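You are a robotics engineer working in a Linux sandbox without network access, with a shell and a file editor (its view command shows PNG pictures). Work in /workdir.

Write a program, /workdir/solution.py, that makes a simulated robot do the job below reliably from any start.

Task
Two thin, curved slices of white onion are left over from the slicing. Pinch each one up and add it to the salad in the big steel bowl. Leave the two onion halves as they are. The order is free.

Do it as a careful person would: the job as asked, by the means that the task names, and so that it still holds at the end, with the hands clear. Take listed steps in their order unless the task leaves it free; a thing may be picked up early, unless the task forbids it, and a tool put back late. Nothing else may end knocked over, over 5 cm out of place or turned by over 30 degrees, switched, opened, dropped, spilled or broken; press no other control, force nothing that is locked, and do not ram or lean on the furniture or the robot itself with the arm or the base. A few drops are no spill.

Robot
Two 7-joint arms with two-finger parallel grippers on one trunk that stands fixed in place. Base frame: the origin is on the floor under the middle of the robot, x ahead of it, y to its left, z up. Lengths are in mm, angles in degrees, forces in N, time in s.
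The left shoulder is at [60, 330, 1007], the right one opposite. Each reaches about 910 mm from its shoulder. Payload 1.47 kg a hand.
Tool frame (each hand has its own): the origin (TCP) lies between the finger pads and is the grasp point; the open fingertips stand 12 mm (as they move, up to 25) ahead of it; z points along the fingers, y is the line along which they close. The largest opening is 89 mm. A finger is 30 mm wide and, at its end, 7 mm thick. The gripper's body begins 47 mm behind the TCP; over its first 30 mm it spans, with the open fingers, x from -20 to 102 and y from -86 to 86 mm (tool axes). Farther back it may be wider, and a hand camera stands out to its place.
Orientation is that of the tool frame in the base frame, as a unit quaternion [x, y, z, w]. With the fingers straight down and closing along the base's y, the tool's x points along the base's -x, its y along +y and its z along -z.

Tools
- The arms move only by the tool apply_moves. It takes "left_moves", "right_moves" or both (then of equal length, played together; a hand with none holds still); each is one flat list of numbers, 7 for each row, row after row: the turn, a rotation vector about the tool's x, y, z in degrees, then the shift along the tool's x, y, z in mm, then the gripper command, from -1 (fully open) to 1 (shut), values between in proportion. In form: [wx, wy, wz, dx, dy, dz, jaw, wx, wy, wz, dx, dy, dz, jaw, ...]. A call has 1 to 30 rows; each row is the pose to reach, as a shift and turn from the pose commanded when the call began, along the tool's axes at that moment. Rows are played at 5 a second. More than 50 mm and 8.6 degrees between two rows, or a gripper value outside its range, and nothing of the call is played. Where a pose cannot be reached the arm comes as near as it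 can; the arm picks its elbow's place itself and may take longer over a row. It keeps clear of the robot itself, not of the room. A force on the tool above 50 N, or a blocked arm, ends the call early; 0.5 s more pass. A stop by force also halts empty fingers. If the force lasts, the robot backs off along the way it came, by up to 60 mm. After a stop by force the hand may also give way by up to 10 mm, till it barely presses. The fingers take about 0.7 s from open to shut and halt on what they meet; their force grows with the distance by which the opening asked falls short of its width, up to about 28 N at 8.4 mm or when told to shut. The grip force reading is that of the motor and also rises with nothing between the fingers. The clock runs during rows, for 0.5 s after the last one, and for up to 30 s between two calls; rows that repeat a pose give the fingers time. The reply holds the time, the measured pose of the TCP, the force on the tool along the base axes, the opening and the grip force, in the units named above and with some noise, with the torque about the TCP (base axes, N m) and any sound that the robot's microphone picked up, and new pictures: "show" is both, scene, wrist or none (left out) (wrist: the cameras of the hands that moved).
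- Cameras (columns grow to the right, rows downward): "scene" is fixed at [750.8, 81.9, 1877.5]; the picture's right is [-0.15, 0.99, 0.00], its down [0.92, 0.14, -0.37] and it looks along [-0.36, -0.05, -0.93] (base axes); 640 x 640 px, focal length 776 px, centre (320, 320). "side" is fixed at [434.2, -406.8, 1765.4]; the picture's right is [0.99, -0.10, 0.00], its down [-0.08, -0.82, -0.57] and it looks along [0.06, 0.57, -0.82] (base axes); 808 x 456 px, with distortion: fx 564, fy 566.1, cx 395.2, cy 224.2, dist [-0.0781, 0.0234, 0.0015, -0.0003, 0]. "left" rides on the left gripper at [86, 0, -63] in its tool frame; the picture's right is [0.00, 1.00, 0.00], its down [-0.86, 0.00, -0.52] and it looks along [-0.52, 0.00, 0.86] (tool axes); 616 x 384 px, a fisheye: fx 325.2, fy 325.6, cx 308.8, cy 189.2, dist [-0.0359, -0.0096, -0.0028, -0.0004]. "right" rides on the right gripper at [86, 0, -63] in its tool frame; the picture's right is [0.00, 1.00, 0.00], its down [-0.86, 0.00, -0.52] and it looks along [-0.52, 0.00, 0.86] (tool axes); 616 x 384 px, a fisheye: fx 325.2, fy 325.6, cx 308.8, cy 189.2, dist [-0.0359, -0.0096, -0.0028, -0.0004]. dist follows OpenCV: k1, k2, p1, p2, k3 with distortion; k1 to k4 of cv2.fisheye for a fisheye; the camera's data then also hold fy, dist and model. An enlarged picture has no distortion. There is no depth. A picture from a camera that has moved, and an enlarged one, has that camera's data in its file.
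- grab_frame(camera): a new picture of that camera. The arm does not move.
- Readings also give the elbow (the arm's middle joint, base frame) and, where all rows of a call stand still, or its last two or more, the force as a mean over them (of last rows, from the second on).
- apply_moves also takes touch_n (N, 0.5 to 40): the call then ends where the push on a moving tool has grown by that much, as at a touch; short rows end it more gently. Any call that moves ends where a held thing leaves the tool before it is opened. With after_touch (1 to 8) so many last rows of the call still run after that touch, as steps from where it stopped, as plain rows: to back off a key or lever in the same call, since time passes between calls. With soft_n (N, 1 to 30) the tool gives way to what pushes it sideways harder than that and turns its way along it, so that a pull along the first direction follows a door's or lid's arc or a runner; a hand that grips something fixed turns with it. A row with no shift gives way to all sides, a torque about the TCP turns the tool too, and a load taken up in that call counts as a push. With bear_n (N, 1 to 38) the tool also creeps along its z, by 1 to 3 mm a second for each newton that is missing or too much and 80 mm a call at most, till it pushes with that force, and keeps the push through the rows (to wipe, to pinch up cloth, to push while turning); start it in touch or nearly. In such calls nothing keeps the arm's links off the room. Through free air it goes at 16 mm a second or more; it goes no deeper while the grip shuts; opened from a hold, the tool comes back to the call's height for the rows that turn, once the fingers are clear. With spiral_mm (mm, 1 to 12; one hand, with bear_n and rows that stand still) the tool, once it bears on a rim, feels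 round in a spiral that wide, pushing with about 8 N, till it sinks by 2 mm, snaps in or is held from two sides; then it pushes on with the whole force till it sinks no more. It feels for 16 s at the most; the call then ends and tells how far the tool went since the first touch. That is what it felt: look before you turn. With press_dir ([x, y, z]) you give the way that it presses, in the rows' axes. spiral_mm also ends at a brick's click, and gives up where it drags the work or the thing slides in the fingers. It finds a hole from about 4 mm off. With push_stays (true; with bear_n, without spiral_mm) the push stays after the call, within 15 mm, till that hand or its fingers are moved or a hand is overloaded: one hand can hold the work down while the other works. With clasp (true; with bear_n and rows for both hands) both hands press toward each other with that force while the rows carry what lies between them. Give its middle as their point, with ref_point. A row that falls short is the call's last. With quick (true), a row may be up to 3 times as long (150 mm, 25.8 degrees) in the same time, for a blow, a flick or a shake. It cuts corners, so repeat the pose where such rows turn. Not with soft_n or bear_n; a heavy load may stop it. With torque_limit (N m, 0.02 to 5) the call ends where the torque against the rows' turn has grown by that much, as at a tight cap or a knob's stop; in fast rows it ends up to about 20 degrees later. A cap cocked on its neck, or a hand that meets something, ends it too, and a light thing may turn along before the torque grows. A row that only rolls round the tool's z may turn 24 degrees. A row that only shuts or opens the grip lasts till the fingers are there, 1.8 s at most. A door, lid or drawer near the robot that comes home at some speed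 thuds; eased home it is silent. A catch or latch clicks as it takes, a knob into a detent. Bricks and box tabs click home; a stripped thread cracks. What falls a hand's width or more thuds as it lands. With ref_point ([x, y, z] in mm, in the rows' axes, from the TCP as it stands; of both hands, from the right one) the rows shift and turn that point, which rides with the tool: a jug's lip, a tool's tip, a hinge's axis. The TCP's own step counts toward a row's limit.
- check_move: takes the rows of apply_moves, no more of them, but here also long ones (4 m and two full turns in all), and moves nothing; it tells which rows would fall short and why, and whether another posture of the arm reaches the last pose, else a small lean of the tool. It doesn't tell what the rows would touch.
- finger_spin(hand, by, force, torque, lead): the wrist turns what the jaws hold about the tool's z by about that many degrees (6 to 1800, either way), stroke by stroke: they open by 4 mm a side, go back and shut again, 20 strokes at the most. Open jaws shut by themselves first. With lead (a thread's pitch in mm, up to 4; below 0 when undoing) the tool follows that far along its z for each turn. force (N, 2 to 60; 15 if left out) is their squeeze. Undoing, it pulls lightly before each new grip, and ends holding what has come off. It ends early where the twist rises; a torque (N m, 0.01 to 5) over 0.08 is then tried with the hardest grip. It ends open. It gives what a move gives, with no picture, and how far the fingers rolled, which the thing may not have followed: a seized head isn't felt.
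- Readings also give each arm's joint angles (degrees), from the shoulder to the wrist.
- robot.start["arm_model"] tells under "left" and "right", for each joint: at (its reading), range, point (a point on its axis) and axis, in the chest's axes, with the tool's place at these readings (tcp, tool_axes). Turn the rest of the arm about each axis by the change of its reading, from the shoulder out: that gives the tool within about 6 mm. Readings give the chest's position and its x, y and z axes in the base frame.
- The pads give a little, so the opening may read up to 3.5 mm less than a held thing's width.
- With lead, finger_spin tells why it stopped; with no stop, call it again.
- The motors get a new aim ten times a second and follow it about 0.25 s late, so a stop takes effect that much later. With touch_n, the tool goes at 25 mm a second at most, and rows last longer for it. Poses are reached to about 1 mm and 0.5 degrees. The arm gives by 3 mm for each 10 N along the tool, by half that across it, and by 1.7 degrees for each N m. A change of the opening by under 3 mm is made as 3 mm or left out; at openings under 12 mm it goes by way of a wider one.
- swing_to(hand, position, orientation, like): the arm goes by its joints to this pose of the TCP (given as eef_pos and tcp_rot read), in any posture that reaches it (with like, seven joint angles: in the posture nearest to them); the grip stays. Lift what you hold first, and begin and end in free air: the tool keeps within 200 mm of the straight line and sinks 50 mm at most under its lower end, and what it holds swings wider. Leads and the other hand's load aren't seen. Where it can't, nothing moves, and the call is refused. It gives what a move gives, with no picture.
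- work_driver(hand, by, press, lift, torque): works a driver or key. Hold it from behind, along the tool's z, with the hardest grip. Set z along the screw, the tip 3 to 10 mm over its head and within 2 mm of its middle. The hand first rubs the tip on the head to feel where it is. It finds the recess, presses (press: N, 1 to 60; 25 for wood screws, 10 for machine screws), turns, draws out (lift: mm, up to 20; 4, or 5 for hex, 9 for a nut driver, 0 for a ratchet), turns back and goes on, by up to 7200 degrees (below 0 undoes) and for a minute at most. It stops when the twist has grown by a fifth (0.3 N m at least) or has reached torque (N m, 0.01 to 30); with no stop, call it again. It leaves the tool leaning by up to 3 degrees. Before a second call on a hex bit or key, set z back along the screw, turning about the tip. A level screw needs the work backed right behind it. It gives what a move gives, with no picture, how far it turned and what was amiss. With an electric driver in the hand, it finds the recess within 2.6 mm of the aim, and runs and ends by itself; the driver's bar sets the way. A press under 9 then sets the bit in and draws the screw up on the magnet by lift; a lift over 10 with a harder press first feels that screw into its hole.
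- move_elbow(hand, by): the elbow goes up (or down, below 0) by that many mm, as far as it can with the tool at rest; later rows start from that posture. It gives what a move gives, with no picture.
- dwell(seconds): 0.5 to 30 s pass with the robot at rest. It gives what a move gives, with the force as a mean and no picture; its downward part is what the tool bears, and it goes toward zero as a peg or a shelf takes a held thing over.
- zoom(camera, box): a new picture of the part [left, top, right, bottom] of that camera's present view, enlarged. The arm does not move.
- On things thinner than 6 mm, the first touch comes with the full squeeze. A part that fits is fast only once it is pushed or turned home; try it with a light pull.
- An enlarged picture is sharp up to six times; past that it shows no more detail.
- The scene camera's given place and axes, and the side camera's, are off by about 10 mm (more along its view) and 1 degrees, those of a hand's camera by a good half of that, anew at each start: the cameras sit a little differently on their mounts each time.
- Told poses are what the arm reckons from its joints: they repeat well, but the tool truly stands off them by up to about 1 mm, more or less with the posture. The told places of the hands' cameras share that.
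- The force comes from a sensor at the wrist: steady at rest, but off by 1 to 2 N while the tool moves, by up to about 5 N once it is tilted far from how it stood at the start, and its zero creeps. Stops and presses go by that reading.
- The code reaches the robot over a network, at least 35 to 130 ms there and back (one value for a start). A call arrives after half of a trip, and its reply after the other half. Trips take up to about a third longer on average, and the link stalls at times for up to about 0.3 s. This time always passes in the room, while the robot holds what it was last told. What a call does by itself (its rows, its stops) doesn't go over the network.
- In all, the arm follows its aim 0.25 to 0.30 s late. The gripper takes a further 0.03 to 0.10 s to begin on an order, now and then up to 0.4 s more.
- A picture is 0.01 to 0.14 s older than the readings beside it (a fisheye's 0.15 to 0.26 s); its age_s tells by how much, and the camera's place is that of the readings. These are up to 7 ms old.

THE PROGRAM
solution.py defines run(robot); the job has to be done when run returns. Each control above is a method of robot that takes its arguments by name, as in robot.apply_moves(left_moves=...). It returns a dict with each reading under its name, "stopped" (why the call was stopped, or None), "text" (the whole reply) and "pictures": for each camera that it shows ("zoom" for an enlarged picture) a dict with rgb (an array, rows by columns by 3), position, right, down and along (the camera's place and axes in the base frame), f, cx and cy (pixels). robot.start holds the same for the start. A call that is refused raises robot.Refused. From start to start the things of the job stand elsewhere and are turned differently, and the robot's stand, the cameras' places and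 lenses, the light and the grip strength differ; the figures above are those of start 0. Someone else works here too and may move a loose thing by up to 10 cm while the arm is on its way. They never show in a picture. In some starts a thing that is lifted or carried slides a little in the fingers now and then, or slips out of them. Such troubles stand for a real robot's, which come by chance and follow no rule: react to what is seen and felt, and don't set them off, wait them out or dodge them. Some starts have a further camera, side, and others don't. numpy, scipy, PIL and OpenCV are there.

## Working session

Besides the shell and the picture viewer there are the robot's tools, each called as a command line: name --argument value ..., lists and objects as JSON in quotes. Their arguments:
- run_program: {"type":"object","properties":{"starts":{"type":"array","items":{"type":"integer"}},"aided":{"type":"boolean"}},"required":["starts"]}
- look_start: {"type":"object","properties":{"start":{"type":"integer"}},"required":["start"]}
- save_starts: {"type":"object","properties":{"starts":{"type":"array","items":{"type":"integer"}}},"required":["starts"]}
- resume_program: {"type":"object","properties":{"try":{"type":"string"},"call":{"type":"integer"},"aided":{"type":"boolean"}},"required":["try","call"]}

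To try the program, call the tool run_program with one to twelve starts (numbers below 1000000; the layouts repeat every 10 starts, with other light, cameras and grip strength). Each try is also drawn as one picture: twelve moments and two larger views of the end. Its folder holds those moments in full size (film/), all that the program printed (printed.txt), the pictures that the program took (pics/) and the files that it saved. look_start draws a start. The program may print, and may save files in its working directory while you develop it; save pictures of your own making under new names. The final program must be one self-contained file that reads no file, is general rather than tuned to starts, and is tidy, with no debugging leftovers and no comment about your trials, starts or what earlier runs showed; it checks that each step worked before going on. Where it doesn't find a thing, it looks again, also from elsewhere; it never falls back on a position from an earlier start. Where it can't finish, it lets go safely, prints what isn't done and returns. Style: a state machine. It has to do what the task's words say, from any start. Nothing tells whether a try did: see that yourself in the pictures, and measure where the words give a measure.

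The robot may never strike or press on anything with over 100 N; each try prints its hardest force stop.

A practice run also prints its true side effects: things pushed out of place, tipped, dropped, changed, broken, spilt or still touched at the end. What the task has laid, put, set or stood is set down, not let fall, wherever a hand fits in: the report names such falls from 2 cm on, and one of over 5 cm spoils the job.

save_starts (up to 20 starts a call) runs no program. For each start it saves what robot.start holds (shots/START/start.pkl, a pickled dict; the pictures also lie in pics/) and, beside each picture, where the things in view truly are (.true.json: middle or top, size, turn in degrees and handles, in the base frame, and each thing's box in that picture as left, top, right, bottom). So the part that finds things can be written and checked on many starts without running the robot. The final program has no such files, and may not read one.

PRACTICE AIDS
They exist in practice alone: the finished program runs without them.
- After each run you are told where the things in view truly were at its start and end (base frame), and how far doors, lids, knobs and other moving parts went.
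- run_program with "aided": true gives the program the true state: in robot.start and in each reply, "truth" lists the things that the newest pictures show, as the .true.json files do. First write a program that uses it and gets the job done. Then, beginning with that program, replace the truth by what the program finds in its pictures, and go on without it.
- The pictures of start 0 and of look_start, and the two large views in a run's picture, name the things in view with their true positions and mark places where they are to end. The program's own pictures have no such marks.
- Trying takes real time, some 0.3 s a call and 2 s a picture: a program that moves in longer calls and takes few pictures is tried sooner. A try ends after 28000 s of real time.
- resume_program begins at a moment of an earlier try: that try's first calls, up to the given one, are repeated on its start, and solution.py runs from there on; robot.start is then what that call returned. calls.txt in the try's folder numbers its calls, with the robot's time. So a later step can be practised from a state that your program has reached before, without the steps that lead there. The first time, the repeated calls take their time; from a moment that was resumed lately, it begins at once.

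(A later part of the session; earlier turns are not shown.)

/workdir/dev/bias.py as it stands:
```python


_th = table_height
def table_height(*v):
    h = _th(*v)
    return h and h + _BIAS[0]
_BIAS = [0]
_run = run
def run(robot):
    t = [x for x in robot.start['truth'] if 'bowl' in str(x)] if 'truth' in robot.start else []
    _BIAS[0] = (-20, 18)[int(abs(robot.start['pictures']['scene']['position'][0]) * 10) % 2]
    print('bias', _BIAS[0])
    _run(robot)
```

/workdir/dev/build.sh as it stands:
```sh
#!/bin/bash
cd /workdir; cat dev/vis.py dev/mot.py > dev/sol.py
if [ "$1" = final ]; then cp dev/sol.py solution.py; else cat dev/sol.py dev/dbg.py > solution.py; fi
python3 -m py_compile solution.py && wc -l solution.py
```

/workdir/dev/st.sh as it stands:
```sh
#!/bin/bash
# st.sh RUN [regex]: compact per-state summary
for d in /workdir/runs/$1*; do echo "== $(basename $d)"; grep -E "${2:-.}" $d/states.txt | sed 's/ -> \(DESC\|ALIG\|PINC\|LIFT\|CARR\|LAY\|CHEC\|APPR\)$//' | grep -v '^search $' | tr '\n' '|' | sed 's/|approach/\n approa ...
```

run_program --starts '[77776]' --aided true

```text
start 77776: the program ran to its end; ended at 215 s after 171 calls; force stops 0; side effects: none; picture: runs/035_start77776/film.png
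truly, at the start (base frame, mm): slice of onion middle [721.0, -236.0, 883.0], turned 171.0 degrees; big steel salad bowl middle [523.0, 53.0, 929.0], turned 87.0 degrees; slice of onion middle [749.0, -72.0, 883.0], turned -106.0 degrees; strip of chilli middle [493.0, 81.0, 922.0], turned 87.0 degrees; slice of tomato middle [465.0, 67.0, 911.0], turned 87.0 degrees; slice of tomato middle [495.0, 67.0, 916.0], turned 87.0 degrees; slice of tomato middle [467.0, 19.0, 912.0], turned 87.0 degrees; pinch of chopped herbs middle [457.0, 49.0, 903.0], turned 87.0 degrees; pinch of chopped herbs middle [462.0, 88.0, 903.0], turned 87.0 degrees; strip of chilli middle [503.0, 34.0, 917.0], turned 98.0 degrees; strip of chilli middle [500.0, 26.0, 917.0], turned 87.0 degrees; strip of chilli middle [492.0, 9.0, 917.0], turned 79.0 degrees; strip of chilli middle [483.0, -8.0, 916.0], turned 95.0 degrees; pinch of chopped herbs middle [462.0, 14.0, 903.0], turned 87.0 degrees; strip of chilli middle [499.0, 0.0, 919.0], turned 96.0 degrees; strip of chilli middle [488.0, -14.0, 918.0], turned 91.0 degrees
truly, at the end (base frame, mm): slice of onion middle [506.0, 42.0, 925.0], turned 152.0 degrees; big steel salad bowl middle [523.0, 53.0, 929.0], turned 87.0 degrees; slice of onion middle [513.0, 78.0, 922.0], turned -111.0 degrees
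truly, parts that move: top drawer slides from 0 (shut) to 475 (open) mm: 0 at the start, 0 to 0 on the way, 0 at the end
Done: both slices are in the salad
```

```bash
cd /workdir; dev/build.sh; cat dev/bias.py >> solution.py; python3 -m py_compile solution.py
```

```text
1010 solution.py
```

run_program --starts '[1,3,4,6,8,9]' --aided true

```text
start 1: the program ran to its end; ended at 188 s after 156 calls; force stops 0; side effects: none; picture: runs/036_start1/film.png
truly, at the start (base frame, mm): slice of onion middle [690.0, -100.0, 883.0], turned -90.0 degrees; big steel salad bowl middle [467.0, 176.0, 929.0], turned 8.0 degrees; slice of onion middle [690.0, -20.0, 883.0], turned -90.0 degrees; slice of tomato middle [405.0, 157.0, 919.0], turned 10.0 degrees; strip of chilli middle [395.0, 197.0, 917.0], turned 13.0 degrees; strip of chilli middle [410.0, 189.0, 919.0], turned 17.0 degrees; slice of tomato middle [396.0, 163.0, 915.0], turned 10.0 degrees; strip of chilli middle [399.0, 203.0, 916.0], turned 16.0 degrees; strip of chilli middle [420.0, 156.0, 916.0], turned 24.0 degrees; strip of chilli middle [418.0, 198.0, 917.0], turned 1.0 degrees; strip of chilli middle [436.0, 193.0, 917.0], turned 9.0 degrees; strip of chilli middle [430.0, 166.0, 914.0], turned 6.0 degrees; slice of tomato middle [405.0, 195.0, 911.0], turned 5.0 degrees; slice of tomato middle [444.0, 142.0, 919.0], turned 9.0 degrees; strip of chilli middle [445.0, 192.0, 917.0], turned 19.0 degrees; slice of tomato middle [423.0, 165.0, 910.0], turned 8.0 degrees
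truly, at the end (base frame, mm): slice of onion middle [494.0, 159.0, 916.0], turned -57.0 degrees; big steel salad bowl middle [467.0, 176.0, 929.0], turned 8.0 degrees; slice of onion middle [469.0, 181.0, 924.0], turned -65.0 degrees; slice of tomato middle [422.0, 224.0, 912.0], turned 8.0 degrees; strip of chilli middle [399.0, 203.0, 916.0], turned 16.0 degrees; strip of chilli middle [395.0, 197.0, 917.0], turned 13.0 degrees; pinch of chopped herbs middle [416.0, 228.0, 903.0], turned 8.0 degrees; strip of chilli middle [418.0, 198.0, 917.0], turned 1.0 degrees; strip of chilli middle [410.0, 189.0, 919.0], turned 17.0 degrees; slice of tomato middle [405.0, 195.0, 911.0], turned 5.0 degrees; pinch of chopped herbs middle [450.0, 240.0, 903.0], turned 8.0 degrees; slice of tomato middle [469.0, 235.0, 911.0], turned 8.0 degrees; pinch of chopped herbs middle [401.0, 199.0, 903.0], turned 8.0 degrees; strip of chilli middle [436.0, 193.0, 917.0], turned 9.0 degrees; slice of tomato middle [430.0, 191.0, 912.0], turned 8.0 degrees; pinch of chopped herbs middle [439.0, 210.0, 903.0], turned 8.0 degrees
truly, parts that move: top drawer slides from 0 (shut) to 475 (open) mm: 0 at the start, 0 to 0 on the way, 0 at the end
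bias -20
Done: both slices are in the salad

start 3: the program ran to its end; ended at 189 s after 158 calls; force stops 0; side effects: none; picture: runs/036_start3/film.png
truly, at the start (base frame, mm): slice of onion middle [611.0, -217.0, 883.0], turned 108.0 degrees; big steel salad bowl middle [440.0, 70.0, 929.0], turned -90.0 degrees; slice of onion middle [661.0, -86.0, 883.0], turned -95.0 degrees; slice of tomato middle [365.0, 74.0, 921.0], turned -80.0 degrees; slice of tomato middle [409.0, 98.0, 919.0], turned -89.0 degrees; slice of tomato middle [430.0, 134.0, 919.0], turned -88.0 degrees; slice of tomato middle [374.0, 75.0, 916.0], turned -90.0 degrees; strip of chilli middle [427.0, 119.0, 916.0], turned -74.0 degrees; slice of tomato middle [406.0, 107.0, 911.0], turned -89.0 degrees; slice of tomato middle [441.0, 86.0, 918.0], turned -89.0 degrees; strip of chilli middle [436.0, 108.0, 914.0], turned -92.0 degrees; slice of tomato middle [437.0, 142.0, 915.0], turned -88.0 degrees; strip of chilli middle [461.0, 124.0, 919.0], turned -81.0 degrees; pinch of chopped herbs middle [373.0, 106.0, 915.0], turned -91.0 degrees; slice of tomato middle [395.0, 69.0, 910.0], turned -90.0 degrees; strip of chilli middle [459.0, 90.0, 917.0], turned -79.0 degrees
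truly, at the end (base frame, mm): slice of onion middle [477.0, 67.0, 918.0], turned 140.0 degrees; big steel salad bowl middle [440.0, 70.0, 929.0], turned -90.0 degrees; slice of onion middle [453.0, 69.0, 922.0], turned -66.0 degrees; slice of tomato middle [430.0, 134.0, 918.0], turned -88.0 degrees; slice of tomato middle [437.0, 142.0, 915.0], turned -88.0 degrees
bias -20
Done: both slices are in the salad

start 4: the program ran to its end; ended at 186 s after 157 calls; force stops 0; side effects: none; picture: runs/036_start4/film.png
truly, at the start (base frame, mm): slice of onion middle [619.0, -209.0, 883.0], turned -110.0 degrees; big steel salad bowl middle [440.0, 70.0, 929.0], turned -90.0 degrees; slice of onion middle [623.0, -74.0, 883.0], turned 112.0 degrees; slice of tomato middle [365.0, 74.0, 921.0], turned -80.0 degrees; slice of tomato middle [409.0, 97.0, 919.0], turned -89.0 degrees; slice of tomato middle [374.0, 75.0, 916.0], turned -90.0 degrees; slice of tomato middle [441.0, 86.0, 918.0], turned -89.0 degrees; strip of chilli middle [427.0, 119.0, 916.0], turned -74.0 degrees; slice of tomato middle [395.0, 69.0, 910.0], turned -90.0 degrees; slice of tomato middle [415.0, 29.0, 917.0], turned -91.0 degrees; slice of tomato middle [387.0, -8.0, 926.0], turned -90.0 degrees; slice of tomato middle [430.0, 134.0, 919.0], turned -88.0 degrees; strip of chilli middle [365.0, 24.0, 918.0], turned -78.0 degrees; slice of tomato middle [406.0, 107.0, 911.0], turned -89.0 degrees; strip of chilli middle [436.0, 108.0, 914.0], turned -92.0 degrees; pinch of chopped herbs middle [363.0, 60.0, 917.0], turned -88.0 degrees
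truly, at the end (base frame, mm): slice of onion middle [421.0, 72.0, 926.0], turned -95.0 degrees; big steel salad bowl middle [440.0, 70.0, 929.0], turned -90.0 degrees; slice of onion middle [441.0, 52.0, 919.0], turned 129.0 degrees; slice of tomato middle [430.0, 134.0, 918.0], turned -88.0 degrees; slice of tomato middle [437.0, 142.0, 915.0], turned -88.0 degrees
bias 18
Done: both slices are in the salad

start 6: the program ran to its end; ended at 259 s after 202 calls; force stops 0; side effects: none; picture: runs/036_start6/film.png
truly, at the start (base frame, mm): slice of onion middle [721.0, -236.0, 883.0], turned 171.0 degrees; big steel salad bowl middle [523.0, 53.0, 929.0], turned 87.0 degrees; slice of onion middle [749.0, -72.0, 883.0], turned -106.0 degrees; slice of tomato middle [465.0, 67.0, 911.0], turned 87.0 degrees; strip of chilli middle [493.0, 81.0, 922.0], turned 87.0 degrees; slice of tomato middle [467.0, 19.0, 912.0], turned 87.0 degrees; pinch of chopped herbs middle [457.0, 49.0, 903.0], turned 87.0 degrees; pinch of chopped herbs middle [462.0, 88.0, 903.0], turned 87.0 degrees; slice of tomato middle [495.0, 67.0, 916.0], turned 87.0 degrees; pinch of chopped herbs middle [462.0, 14.0, 903.0], turned 87.0 degrees; strip of chilli middle [492.0, 9.0, 917.0], turned 79.0 degrees; strip of chilli middle [483.0, -8.0, 916.0], turned 95.0 degrees; strip of chilli middle [500.0, 26.0, 917.0], turned 87.0 degrees; strip of chilli middle [503.0, 34.0, 917.0], turned 98.0 degrees; strip of chilli middle [488.0, -14.0, 918.0], turned 91.0 degrees; strip of chilli middle [499.0, 0.0, 919.0], turned 96.0 degrees
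truly, at the end (base frame, mm): slice of onion middle [498.0, 49.0, 923.0], turned 150.0 degrees; big steel salad bowl middle [523.0, 53.0, 929.0], turned 87.0 degrees; slice of onion middle [540.0, 24.0, 919.0], turned -102.0 degrees
truly, parts that move: top drawer slides from 0 (shut) to 475 (open) mm: 0 at the start, 0 to 0 on the way, 0 at the end
bias -20
Done: both slices are in the salad

start 8: the program ran to its end; ended at 212 s after 160 calls; force stops 0; side effects: none; picture: runs/036_start8/film.png
truly, at the start (base frame, mm): slice of onion middle [690.0, -150.0, 883.0], turned -90.0 degrees; big steel salad bowl middle [471.0, 2.0, 929.0], turned -171.0 degrees; slice of onion middle [702.0, -27.0, 883.0], turned 71.0 degrees; slice of tomato middle [385.0, 42.0, 926.0], turned -171.0 degrees; strip of chilli middle [413.0, 69.0, 918.0], turned -159.0 degrees; slice of tomato middle [463.0, 77.0, 921.0], turned -161.0 degrees; slice of tomato middle [412.0, 40.0, 914.0], turned -173.0 degrees; slice of tomato middle [466.0, 68.0, 916.0], turned -170.0 degrees; slice of tomato middle [427.0, 20.0, 917.0], turned -172.0 degrees; pinch of chopped herbs middle [449.0, 76.0, 917.0], turned -169.0 degrees; pinch of chopped herbs middle [419.0, 50.0, 903.0], turned -171.0 degrees; slice of tomato middle [463.0, 47.0, 910.0], turned -170.0 degrees; pinch of chopped herbs middle [403.0, 24.0, 903.0], turned -171.0 degrees; slice of tomato middle [493.0, 36.0, 919.0], turned -170.0 degrees; pinch of chopped herbs middle [445.0, 34.0, 903.0], turned -170.0 degrees; pinch of chopped herbs middle [496.0, 74.0, 915.0], turned -172.0 degrees
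truly, at the end (base frame, mm): slice of onion middle [449.0, 8.0, 921.0], turned -61.0 degrees; big steel salad bowl middle [471.0, 2.0, 929.0], turned -171.0 degrees; slice of onion middle [478.0, 11.0, 924.0], turned 82.0 degrees
truly, parts that move: top drawer slides from 0 (shut) to 475 (open) mm: 0 at the start, 0 to 0 on the way, 0 at the end
bias 18
Done: both slices are in the salad

start 9: the program ran to its end; ended at 312 s after 245 calls; force stops 0; side effects: none; picture: runs/036_start9/film.png
truly, at the start (base frame, mm): slice of onion middle [667.0, -146.0, 883.0], turned 58.0 degrees; big steel salad bowl middle [490.0, 120.0, 929.0], turned -90.0 degrees; slice of onion middle [714.0, -58.0, 883.0], turned -93.0 degrees; slice of tomato middle [415.0, 124.0, 921.0], turned -80.0 degrees; strip of chilli middle [415.0, 74.0, 918.0], turned -78.0 degrees; slice of tomato middle [437.0, 42.0, 926.0], turned -90.0 degrees; slice of tomato middle [424.0, 125.0, 916.0], turned -90.0 degrees; pinch of chopped herbs middle [413.0, 110.0, 917.0], turned -88.0 degrees; slice of tomato middle [443.0, 68.0, 914.0], turned -92.0 degrees; slice of tomato middle [465.0, 79.0, 917.0], turned -91.0 degrees; slice of tomato middle [445.0, 119.0, 910.0], turned -90.0 degrees; pinch of chopped herbs middle [423.0, 156.0, 915.0], turned -91.0 degrees; pinch of chopped herbs middle [434.0, 76.0, 903.0], turned -90.0 degrees; slice of tomato middle [459.0, 147.0, 919.0], turned -89.0 degrees; pinch of chopped herbs middle [454.0, 99.0, 903.0], turned -90.0 degrees; slice of tomato middle [456.0, 157.0, 911.0], turned -89.0 degrees
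truly, at the end (base frame, mm): slice of onion middle [503.0, 113.0, 924.0], turned 79.0 degrees; big steel salad bowl middle [490.0, 120.0, 929.0], turned -90.0 degrees; slice of onion middle [502.0, 130.0, 923.0], turned -71.0 degrees; slice of tomato middle [480.0, 184.0, 918.0], turned -88.0 degrees; pinch of chopped herbs middle [444.0, 176.0, 910.0], turned -89.0 degrees; slice of tomato middle [487.0, 192.0, 915.0], turned -88.0 degrees; pinch of chopped herbs middle [423.0, 156.0, 915.0], turned -91.0 degrees; strip of chilli middle [477.0, 169.0, 916.0], turned -73.0 degrees; slice of tomato middle [415.0, 124.0, 921.0], turned -80.0 degrees; slice of tomato middle [456.0, 157.0, 911.0], turned -89.0 degrees; pinch of chopped herbs middle [482.0, 187.0, 903.0], turned -90.0 degrees; slice of tomato middle [460.0, 147.0, 919.0], turned -89.0 degrees
truly, parts that move: top drawer slides from 0 (shut) to 475 (open) mm: 0 at the start, 0 to 0 on the way, 0 at the end
bias 18
Done: both slices are in the salad
```

```bash
cd /workdir; dev/st.sh 036 'survey|approach|descend|align|pinch|draw' | cut -c1-330
```

```text
== 036_start1
survey table 862.8 bowl [475. 181.] halves [([783., -24.]), ([ 825., -117.])] seen [(([693.8, -13.9]), 151), (([693.4, -98.3]), 149)]
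 approach right [676.7 -23.6] h154 tw218 pitch 0 roll 0.0 w30 |descend (-2.3 1.8 -7) table 882.2 -> RECO|survey table 882.2 bowl [465. 176.] halves [([771., -24.]), ([ 798., -117.])] seen [(([681.9, -14.6]), 151), (([681.9, -94. ]), 149)]
 approach right [680.4 -17.1] h153 tw216 pitch 0 roll 0.0 w30 |descend (-2.8 1.2 -0) table 882.4|align (-1.9 0.4 -1) (-1.4 0.1 -1) (3.2 0.0 2) (-1.4 0.0 -1)|pinch 10.8:11.2/1.9 h1.4 max 2.3
 approach right [679.8 -95.1] h150 tw219 pitch 0 roll 0.0 w30 |descend (-1.2 1.8 0) table 882.4|align (-1.3 0.0 -2) (-1.0 0.1 -1)|pinch 12.1:12.0/0.8 h0.8 max 1.3|
== 036_start3
survey table 862.2 bowl [440.  73.] halves [([ 732., -123.]), ([ 753., -228.]), ([ 888., -201.])] seen [(([659. , -78.5]), 144), (([ 626.1, -226.9]), 348)]
 approach right [651.7 -81.3] h143 tw210 pitch 0 roll 0.0 w30 |descend (2.6 0.8 -3) table 882.5 -> RECO|survey table 882.5 bowl [440.  76.] halves [([ 717., -120.]), ([ 735., -216.]), ([ 861., -198.])] seen [(([647.9, -77.3]), 146), (([ 617. , -214.9]), 350)]
 approach right [654.9 -77.4] h147 tw214 pitch 0 roll 0.0 w30 |descend (0.5 0.2 1) table 882.5|align (-0.4 0.0 -1)|pinch 10.5:10.9/1.6 h1.1 max 1.7
 approach right [ 624.4 -217.4] h348 tw247 pitch 0 roll 0.0 w30 |descend (0.9 0.6 0) table 882.5|align (-2.0 -0.4 2) (-0.5 0.4 2)|pinch 10.9:11.2/1.1 h1.2 max 1.6|
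== 036_start4
survey table 903.6 bowl [431.  83.] halves [([ 705., -114.]), ([ 726., -207.])] seen [(([625.7, -71.5]), 354), (([ 606.2, -184.9]), 127)]
 approach right [633.8 -68.5] h353 tw239 pitch 0 roll 0.0 w30 |descend (-8.8 -1.3 -2) table 882.2 -> RECO|survey table 882.2 bowl [444.  74.] halves [([ 723., -120.]), ([ 747., -219.])] seen [(([637.3, -74.2]), -5), (([ 615.2, -197. ]), 128)]
 approach right [634.4 -76. ] h-6 tw240 pitch 0 roll 0.0 w30 |descend (-2.2 -0.9 1) table 882.4|align (-0.5 0.4 -1)|pinch 10.8:11.2/1.2 h0.9 max 1.7
 approach right [ 612.1 -198.6] h130 tw207 pitch 0 roll 0.0 w30 |descend (-1.8 -0.0 -0) table 882.3|align (-3.7 -1.0 -5) (-1.4 -1.0 -2) (2.7 0.8 3) (0.0 0.1 0)|pinch 12.2:12.0/0.4 11.3:11.5/1.7 h1.5 max 2.3|
== 036_start6
survey table 860.0 bowl [538.  48.] halves [([ 828., -126.]), ([ 861., -228.]), ([ 876., -315.]), ([ 951., -321.])] seen [(([ 737.7, -237.7]), 52), (([751.3, -66.8]), 136)]
 approach right [ 734.6 -229.5] h53 tw315 pitch 0 roll 0.0 w30 |descend (2.3 -0.7 5) table 881.2 -> RECO|survey table 881.2 bowl [517.  60.] halves [([ 810., -120.]), ([ 837., -219.]), ([ 849., -306.]), ([ 918., -309.])] seen [(([ 724.3, -225.7]), 49), (([736.7, -63.5]), 136)]
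 approach right [ 728.  -227.2] h50 tw311 pitch 0 roll 0.0 w30 |descend (0.1 0.9 1) table 881.1|align (-2.0 0.7 3) (0.1 -0.4 1)|pinch 11.7:11.5/0.6 11.2:11.5/0.4 10.8:11.2/1.5 h1.3 max 2.5
 approach right [744.8 -65.2] h136 tw293 pitch -0 roll 22.0 w4 [-40.3 -40.3]|descend  table 880.0 -> DRAW|draw  -> RECO|survey table 880.0 bowl [518.  58.] halves [([ 807., -120.]), ([ 837., -219.]), ([ 924., -309.])] seen [(([702.7, -88.4]), 116)]
 approach right [711.5 -87. ] h114 tw184 pitch 0 roll 0.0 w30 |descend (-2.5 2.2 0) table 881.1|align (-1.4 -0.0 -0) (0.6 0.1 1)|pinch 10.8:10.8/0.5 10.1:10.4/2.1 h0.8 max 2.4|
== 036_start8
survey table 901.9 bowl [465.  15.] halves [([747., -69.]), ([ 768., -156.]), ([ 879., -138.])] seen [(([690. , -33.3]), 313), (([ 663. , -132.7]), 148)]
 approach right [710.9 -31.4] h312 tw123 pitch -0 roll -22.0 w4 [-28.5 -49.4]|descend  table 881.1 -> RECO|survey table 881.1 bowl [470.   8.] halves [([765., -72.]), ([ 789., -165.]), ([ 912., -150.])] seen [(([705.6, -33.7]), 313), (([ 675.9, -140.4]), 150)]
 approach right [711.1 -35. ] h313 tw183 pitch -1 roll -0.0 w38 |descend (-0.7 0.6 -0) table 881.7|align (-0.4 0.3 -0)|pinch 10.5:10.8/1.3 h1.2 max 1.7
 approach right [ 682.1 -141.1] h149 tw222 pitch 0 roll 0.0 w30 |descend (0.6 1.7 1) table 882.4|align (-2.6 -0.3 -4) (-0.2 0.1 -1)|pinch 11.7:11.6/1.1 h1.3 max 1.3|
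== 036_start9
survey table 905.5 bowl [463. 128.] halves [([747., -69.]), ([ 768., -156.])] seen [(([688.2, -48.4]), 148), (([ 656.6, -143.1]), 298)]
 approach right [698.9 -45.6] h149 tw200 pitch -14 roll -0.0 w4 [-40.3 -40.3]|descend  table 881.3 -> RECO|survey table 881.3 bowl [496. 120.] halves [([771., -72.]), ([ 795., -168.])] seen [(([706.7, -50.1]), 148), (([ 671.5, -154.4]), 296)]
 approach right [707.5 -53.2] h149 tw216 pitch -2 roll 0.0 w30 |descend (-3.2 0.7 0) table 882.1|align (-1.4 -0.3 -0) (-1.6 -0.3 -1) (1.2 -0.6 2)|pinch 11.3:11.2/0.3 10.5:10.8/1.8 h1.2 max 2.1
 approach right [ 674.5 -158.9] h298 tw192 pitch 0 roll 0.0 w30 |descend (-0.6 -1.1 -0) table 882.0|align (-1.5 -0.6 1) (-1.9 -0.4 3) (1.4 1.0 -2)|pinch 10.8:11.2/1.2 h0.6 max 1.9
 approach right [ 674.5 -158.9] h298 tw192 pitch 0 roll 0.0 w30  -> SURV|survey table 882.0 bowl [496. 122.] halves [([768., -72.]), ([ 792., -168.])] seen [(([707.7, -51.9]), 147)]
 approach right [708.4 -51.4] h148 tw223 pitch -2 roll -0.0 w34 |descend (-0.3 3.0 1) table 882.0|align (-1.2 -0.2 -0) (-0.2 -0.1 -0)|pinch 10.5:10.8/1.7 h0.8 max 2.0|
```

```bash
cd /workdir; cat runs/036_start9/states.txt | cut -c1-150; awk '/^PINCH/{c++} c==1' runs/036_start9/log.txt | cut -c1-150 | sed -n 14,70p
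```

```text
survey table 905.5 bowl [463. 128.] halves [([747., -69.]), ([ 768., -156.])] seen [(([688.2, -48.4]), 148), (([ 656.6, -143.1]), 298)] -> APPR
approach right [698.9 -45.6] h149 tw200 pitch -14 roll -0.0 w4 [-40.3 -40.3] -> DESC
descend  table 881.3 -> RECO
recover  -> SURV
survey table 881.3 bowl [496. 120.] halves [([771., -72.]), ([ 795., -168.])] seen [(([706.7, -50.1]), 148), (([ 671.5, -154.4]), 296)] -> APPR
approach right [707.5 -53.2] h149 tw216 pitch -2 roll 0.0 w30  -> DESC
descend (-3.2 0.7 0) table 882.1 -> ALIG
align (-1.4 -0.3 -0) (-1.6 -0.3 -1) (1.2 -0.6 2) -> PINC
pinch 11.3:11.2/0.3 10.5:10.8/1.8 h1.2 max 2.1 -> LIFT
lift g1.0 -> CARR
carry  -> LAY
lay bowl [496. 120.] at [485.2 117. ] tips 923 g0.1 touch False -> CHEC
check 0 -> APPR
approach right [ 674.5 -158.9] h298 tw192 pitch 0 roll 0.0 w30  -> DESC
descend (-0.6 -1.1 -0) table 882.0 -> ALIG
align (-1.5 -0.6 1) (-1.9 -0.4 3) (1.4 1.0 -2) -> PINC
pinch 10.8:11.2/1.2 h0.6 max 1.9 -> LIFT
lift g1.4 -> CARR
carry  -> LAY
lay bowl [496. 120.] at [513.  109.6] tips 923 g0.8 touch False -> CHEC
check 1 -> APPR
approach right [ 674.5 -158.9] h298 tw192 pitch 0 roll 0.0 w30  -> SURV
survey table 882.0 bowl [496. 122.] halves [([768., -72.]), ([ 792., -168.])] seen [(([707.7, -51.9]), 147)] -> APPR
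approach right [708.4 -51.4] h148 tw223 pitch -2 roll -0.0 w34  -> DESC
descend (-0.3 3.0 1) table 882.0 -> ALIG
align (-1.2 -0.2 -0) (-0.2 -0.1 -0) -> PINC
pinch 10.5:10.8/1.7 h0.8 max 2.0 -> LIFT
lift g1.1 -> CARR
carry  -> LAY
lay bowl [496. 122.] at [491.8 127.1] tips 931 g1.3 touch False -> CHEC
check 2 -> FINI
finish  -> None
  t84.4 r n1 [709.1, -51.3, 908.2] F[-0.1, 0.4, -0.4] ask13.20 w12.8 g0.0 j [38, 64, -49, 37, 45, 88, -47]  
  t85.3 r n1 [709.1, -51.3, 908.2] F[-0.2, 0.3, -0.4] ask13.20 w12.8 g0.0 j [38, 64, -49, 37, 45, 88, -47]  
  t86.3 r n1 [709.1, -51.3, 908.2] F[-0.3, 0.3, -0.3] ask18.60 w18.8 g0.1 j [38, 64, -49, 37, 45, 88, -47]  
  t88.2 r n1 [709.3, -51.3, 908.2] F[0.0, 0.1, 2.3] ask12.10 w12.0 g0.1 j [38, 64, -49, 37, 45, 88, -47]  
  t89.8 r n1 [709.1, -51.4, 907.7] F[-0.3, 0.1, -0.5] ask12.10 w12.0 g0.0 j [38, 64, -49, 37, 44, 88, -47]  
  t90.7 r n1 [709.2, -51.4, 908.1] F[-0.3, 0.2, -0.5] ask12.10 w12.0 g0.1 j [38, 64, -49, 37, 44, 88, -47]  
  t91.5 r n1 [709.2, -51.4, 908.0] F[-0.3, 0.1, -0.6] ask12.10 w12.0 g0.0 j [38, 64, -49, 37, 44, 88, -47]  
  t92.3 r n1 [709.2, -51.4, 908.0] F[-0.4, 0.2, -0.6] ask12.10 w12.0 g0.1 j [38, 64, -49, 37, 44, 88, -47]  
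  t93.4 r n1 [709.2, -51.4, 908.0] F[-0.4, 0.2, -0.6] ask17.80 w18.0 g0.1 j [38, 64, -49, 37, 44, 88, -47]  
  t94.5 r n1 [709.2, -51.4, 908.1] F[-0.3, 0.3, -0.6] ask11.30 w11.2 g1.0 j [38, 64, -49, 37, 44, 88, -47]  
  t95.3 r n1 [709.2, -51.4, 908.1] F[-0.4, 0.3, -0.5] ask11.30 w11.2 g0.3 j [38, 64, -49, 37, 44, 88, -47]  
  t96.2 r n1 [709.2, -51.4, 908.0] F[-0.3, 0.3, -0.6] ask11.30 w11.2 g0.4 j [38, 64, -49, 37, 44, 88, -47]  
  t97.1 r n1 [709.2, -51.4, 908.0] F[-0.4, 0.3, -0.6] ask11.30 w11.2 g0.2 j [38, 64, -49, 37, 44, 88, -47]  
  t98.0 r n1 [709.2, -51.4, 908.0] F[-0.2, 0.3, -0.5] ask11.30 w11.2 g0.2 j [38, 64, -49, 37, 44, 88, -47]  
  t99.0 r n1 [709.2, -51.4, 908.0] F[-0.3, 0.4, -0.7] ask17.00 w17.2 g0.0 j [38, 64, -49, 37, 44, 88, -47]  
  t100.0 r n1 [709.2, -51.4, 908.0] F[-0.4, 0.3, -0.7] ask10.50 w10.8 g2.1 j [38, 64, -49, 37, 44, 88, -47]  
  t100.9 r n1 [709.2, -51.4, 908.0] F[-0.3, 0.4, -0.6] ask10.50 w10.8 g1.9 j [38, 64, -49, 37, 44, 88, -47]  
  t101.8 r n1 [709.2, -51.4, 908.0] F[-0.4, 0.4, -0.7] ask10.50 w10.8 g1.6 j [38, 64, -49, 37, 44, 88, -47]  
  t102.6 r n1 [709.2, -51.4, 908.0] F[-0.4, 0.4, -0.6] ask10.50 w10.8 g1.8 j [38, 64, -49, 37, 44, 88, -47]  
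  t103.5 r n1 [709.2, -51.4, 908.0] F[-0.3, 0.3, -0.6] ask10.50 w10.8 g1.7 j [38, 64, -49, 37, 44, 88, -47]  
LIFT
  t104.5 r n2 [709.4, -51.1, 917.9] F[-0.5, 0.2, -0.6] ask10.50 w10.8 g1.9 j [36, 65, -48, 33, 44, 90, -46]  
  t105.5 r n1 [709.5, -51.3, 917.9] F[-0.6, 0.4, -0.6] ask10.50 w10.8 g1.7 j [36, 65, -48, 33, 44, 90, -46]  
  t106.4 r n1 [709.5, -51.3, 917.9] F[-0.7, 0.4, -0.4] ask10.50 w10.8 g2.0 j [36, 65, -48, 33, 44, 90, -46]  
  t107.2 r n1 [709.5, -51.3, 917.9] F[-0.6, 0.4, -0.5] ask10.50 w10.8 g1.8 j [36, 65, -48, 33, 44, 90, -46]  
  t108.1 r n1 [709.5, -51.3, 917.9] F[-0.6, 0.4, -0.5] ask10.50 w10.0 g0.1 j [36, 65, -48, 33, 44, 90, -46]  
  t110.2 r n7 [688.9, -65.1, 1043.7] F[-0.3, 0.3, -0.4] ask10.50 w10.0 g0.1 j [43, 49, -51, 45, 39, 90, -49]  
CARRY
  t112.8 r n9 [516.9, 92.2, 1055.2] F[-0.4, 0.4, -0.7] ask10.50 w10.0 g0.0 j [70, 42, -54, 55, 33, 95, -54]  
  t114.2 r n3 [467.7, 98.3, 1054.3] F[-0.6, 0.2, -0.4] ask10.50 w10.0 g0.0 j [83, 34, -57, 70, 27, 89, -50]  
LAY
  t119.0 r n8 [485.1, 116.3, 966.6] F[-0.4, 0.2, -0.5] ask10.50 w10.0 g0.0 j [81, 40, -54, 75, 32, 80, -53]  
  t121.8 r n11 [485.6, 116.7, 946.9] F[-0.6, 0.0, -0.4] ask10.50 w10.0 g0.1 j [81, 41, -53, 77, 32, 77, -53]  
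  t122.7 r n1 [485.6, 116.6, 947.0] F[-0.6, 0.1, -0.4] ask10.50 w10.0 g0.1 j [81, 41, -53, 77, 32, 77, -53]  
  t123.5 r n1 [485.7, 116.6, 947.0] F[-0.7, 0.2, -0.4] ask10.50 w10.0 g0.1 j [81, 41, -53, 77, 32, 77, -53]  
  t124.4 r n1 [485.6, 116.6, 947.0] F[-0.6, 0.2, -0.4] ask10.50 w10.0 g0.0 j [81, 41, -53, 77, 32, 77, -53]  
  t125.3 r n1 [485.7, 116.6, 947.0] F[-0.7, 0.2, -0.5] ask10.50 w10.0 g0.0 j [81, 41, -53, 77, 32, 77, -53]  
  t126.3 r n1 [485.7, 116.6, 947.0] F[-0.6, 0.3, -0.3] ask22.00 w22.1 g0.1 j [81, 41, -53, 77, 32, 77, -53]  
  t127.5 r n2 [485.2, 117.0, 972.3] F[-0.2, 0.2, -0.9] ask22.00 w22.1 g0.1 j [81, 41, -54, 74, 33, 81, -53]  
CHECK
  t128.5 r n2 [485.3, 116.5, 987.1] F[-0.3, 0.4, -0.9] ask22.00 w22.1 g0.2 j [80, 40, -54, 71, 32, 83, -52]  
  t129.8 r n3 [485.4, 116.3, 1044.7] F[-0.3, 0.2, -0.7] ask22.00 w22.1 g0.0 j [76, 39, -53, 60, 30, 92, -50]  
  t131.2 r n1 [485.4, 116.3, 1044.9] F[-0.4, 0.2, -0.9] ask89.00 w88.8 g0.0 j [76, 39, -53, 60, 31, 92, -50]  
  t132.3 r n2 [467.4, 99.9, 1054.5] F[-0.3, 0.5, -1.1] ask89.00 w88.8 g0.0 j [83, 34, -58, 69, 29, 89, -50]  
  t133.7 r n3 [517.1, 91.1, 1054.3] F[-0.3, 0.2, -0.5] ask89.00 w88.8 g0.1 j [70, 41, -53, 55, 32, 95, -53]  
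APPROACH
  t136.6 r n9 [671.2, -154.5, 1044.4] F[-0.4, 0.4, -0.5] ask89.00 w88.8 g0.1 j [42, 48, -60, 50, 41, 98, -27]  
DESCEND
  t138.6 r n2 [674.9, -158.9, 1045.0] F[-0.5, 0.2, -0.7] ask30.00 w29.5 g0.1 j [40, 48, -59, 47, 41, 99, -28]  
  t143.6 r n7 [673.5, -157.3, 941.7] F[-0.4, 0.4, -0.5] ask30.00 w29.5 g0.1 j [50, 50, -60, 69, 42, 83, -33]  
  t145.1 r n2 [673.6, -155.8, 941.4] F[-0.4, 0.4, -0.5] ask30.00 w29.5 g0.0 j [50, 50, -61, 69, 42, 83, -32]  
  t147.5 r n9 [673.6, -156.0, 926.3] F[-0.5, 0.6, -0.4] ask30.00 w29.5 g0.1 j [51, 50, -60, 72, 42, 80, -33]  
  t150.6 r n18 [673.7, -155.8, 906.2] F[-0.9, 0.6, 0.1] ask30.00 w29.5 g0.0 j [52, 51, -59, 74, 43, 77, -34] stopped in row 12 (right hand) 
  t151.6 r n2 [673.4, -156.7, 908.0] F[-0.2, 0.6, -0.6] ask30.00 w29.5 g0.0 j [51, 51, -59, 73, 43, 78, -33]  
ALIGN
  t152.9 r n2 [674.5, -155.2, 909.2] F[-0.1, 0.6, -0.4] ask30.00 w29.5 g0.1 j [51, 51, -59, 73, 43, 78, -34]  
  t154.2 r n2 [675.4, -153.7, 908.8] F[-0.4, 0.5, -0.4] ask30.00 w29.5 g0.0 j [50, 51, -58, 72, 42, 78, -37]  
```

```bash
cd /workdir; for d in runs/02[6-9]* runs/03*; do awk -v n=$(basename $d) '/^lift/{l=$2} /^lay/{for(i=1;i<=NF;i++) if($i ~ /^g[0-9]/) g=$i} /^check/{printf "%s:%s>%s>%s  ", n, l, g, $2}' $d/states.txt; echo; done | sed 's/[0-9]*_start[0-9]*://2g' | grep . | paste - - - | cut -c1-230; cat dev/mov.py
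```

```text
026_start1:g1.2>g0.0>1  	026_start3:g1.2>g1.4>1  	027_start50:g0.5>g0.8>1  g1.5>g1.2>3  
027_start51:g1.0>g0.7>1  g1.3>g1.1>2  	027_start52:g0.4>g0.4>1  g0.5>g0.5>2  	027_start53:g0.6>g1.0>1  g1.6>g1.3>3  
027_start54:g0.8>g0.5>1  g0.6>g0.6>2  	027_start55:g0.5>g0.8>2  g1.4>g1.1>2  	027_start57:g1.0>g1.0>1  g1.0>g0.9>2  
027_start59:g1.3>g1.4>1  g0.8>g0.9>2  	027_start60:g0.8>g0.5>2  g1.2>g1.3>2  	027_start61:g0.8>g0.9>1  g0.4>g0.3>2  
027_start62:g1.6>g1.6>1  g0.8>g0.9>2  	027_start63:g0.5>g0.6>1  g1.3>g1.7>2  	029_start0:g1.5>g1.7>2  g1.7>g1.3>2  
029_start1:g1.3>g1.4>1  	029_start2:g0.9>g1.0>1  g1.4>g1.4>2  	029_start5:g1.3>g1.4>1  
029_start6:g0.9>g1.3>1  g1.1>g0.9>2  	029_start8:g1.3>g1.4>1  	029_start9:g1.4>g1.2>1  
031_start1:g0.8>g0.7>1  g1.1>g0.9>2  	031_start16:g1.5>g1.0>1  g1.6>g1.6>2  	031_start3:g0.9>g1.4>1  g1.7>g1.9>2  
031_start4:g1.0>g1.1>1  	031_start5:g1.5>g1.4>1  g1.1>g1.2>2  	031_start7:g1.1>g1.4>1  g1.2>g1.0>3  
031_start9:g1.3>g0.8>1  g0.5>g0.6>2  	032_start10:g0.6>g0.5>1  g1.5>g1.6>2  	032_start12:g1.0>g1.1>1  g1.0>g1.1>2  
032_start13:g1.5>g1.2>1  g1.5>g1.4>2  	032_start15:g0.8>g0.8>1  g0.9>g1.1>2  	032_start17:g1.5>>1  g1.6>g1.8>1  
032_start18:g1.6>g1.8>1  g1.2>g1.1>3  	033_start1066:g1.8>g1.7>1  g1.5>g1.6>2  	033_start20417:g1.6>g1.2>1  g1.4>g1.8>2  
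033_start303038:g1.2>g1.0>1  g1.5>g1.2>2  	033_start480011:g0.8>g0.8>1  g0.8>g0.6>2  	033_start5002:g0.6>g0.7>1  g0.9>g1.0>2  
033_start654324:g1.0>g1.1>1  g0.9>g0.6>2  	033_start912349:g0.8>g0.6>1  g0.9>g1.4>2  	035_start77776:g1.7>g1.5>2  g1.5>g1.6>3  
036_start1:g1.8>g1.3>1  g0.9>g0.8>2  	036_start3:g1.4>g1.4>1  g1.1>g1.1>3  	036_start4:g1.0>g1.4>1  g1.9>g1.8>2  
036_start6:g1.8>g1.4>1  g2.3>g1.9>2  	036_start8:g1.2>g1.1>1  g0.9>g0.8>2  	036_start9:g1.0>g0.1>0  g1.4>g0.8>1  g1.1>g1.3>2  

def run(robot):
    import pickle
    J = Job(robot)
    J.survey()
    key = np.r_[J.bowl, np.sort([o.middle[1] for o in J.waiting])[:2]]
    LAY = [(490,170,-133,-37),(467,176,-93,-15),(402,73,-214,-103),(440,70,-220,-78),(440,70,-197,-76),(485,113,-143,-43),(523,53,-226,-64),(459,115,-172,-41),(471,2,-140,-34),(490,120,-156,-50)]
    todo = list(SCEN[int(np.argmin([np.abs(key - l).sum() for l in LAY]))])
    def hook(name):
        f = getattr(J, name)
        def g():
            if todo and todo[0][0] == name:
                _, what, d = todo.pop(0); _T.append(f'TROUBLE {name} {what} {d} -> None')
                if what == 'slice' and name == 'approach': J.waiting[0] = Slice(J.waiting[0].middle + d, J.waiting[0].heading + 40)
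                elif what == 'slice':
                    J.onion = Slice(J.onion.middle + d, J.onion.heading); J.plan = J.make_plan()
                elif what == 'bowl':
                    J.bowl = J.bowl + d
                    if name == 'approach': J.bowl_has_moved(); J.bowl_in_scene = J.bowl_in_scene + d
                elif what == 'drop':
                    H = J.hand; p = H.pose
                    H.move(p._replace(position=at_height(p.position[:2] + d * (J.bowl - p.position[:2]), p.position[2])))
                    H.set_opening(20); H.set_opening(11); raise Slipped('emulated')
            return f()
        setattr(J, name, g)
    for n in ('approach', 'descend', 'carry', 'check'): hook(n)
    try: J.run()
    finally:
        open('log.txt', 'w').write('\n'.join(_LOG)); open('states.txt', 'w').write('\n'.join(_T) + '\n'); pickle.dump(_V, open('views.pkl', 'wb'))
SCEN = {0: [('approach', 'slice', (-95, -30)), ('carry', 'bowl', (-70, 70))], 2: [('descend', 'slice', (-40, 20)), ('carry', 'bowl', (90, -40))],
        5: [('approach', 'bowl', (-100, 0)), ('carry', 'drop', .2)], 7: [('carry', 'drop', .7), ('carry', 'bowl', (20, -98))], 8: [('carry', 'bowl', (30, 30)), ('approach', 'slice', (0, -100))], 3: [('carry', 'drop', .33)]}awk: fatal: cannot open file `runs/028_start0/states.txt' for reading: No such file or directory
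awk: fatal: cannot open file `runs/028_start5/states.txt' for reading: No such file or directory
awk: fatal: cannot open file `runs/030_start3/states.txt' for reading: No such file or directory
```

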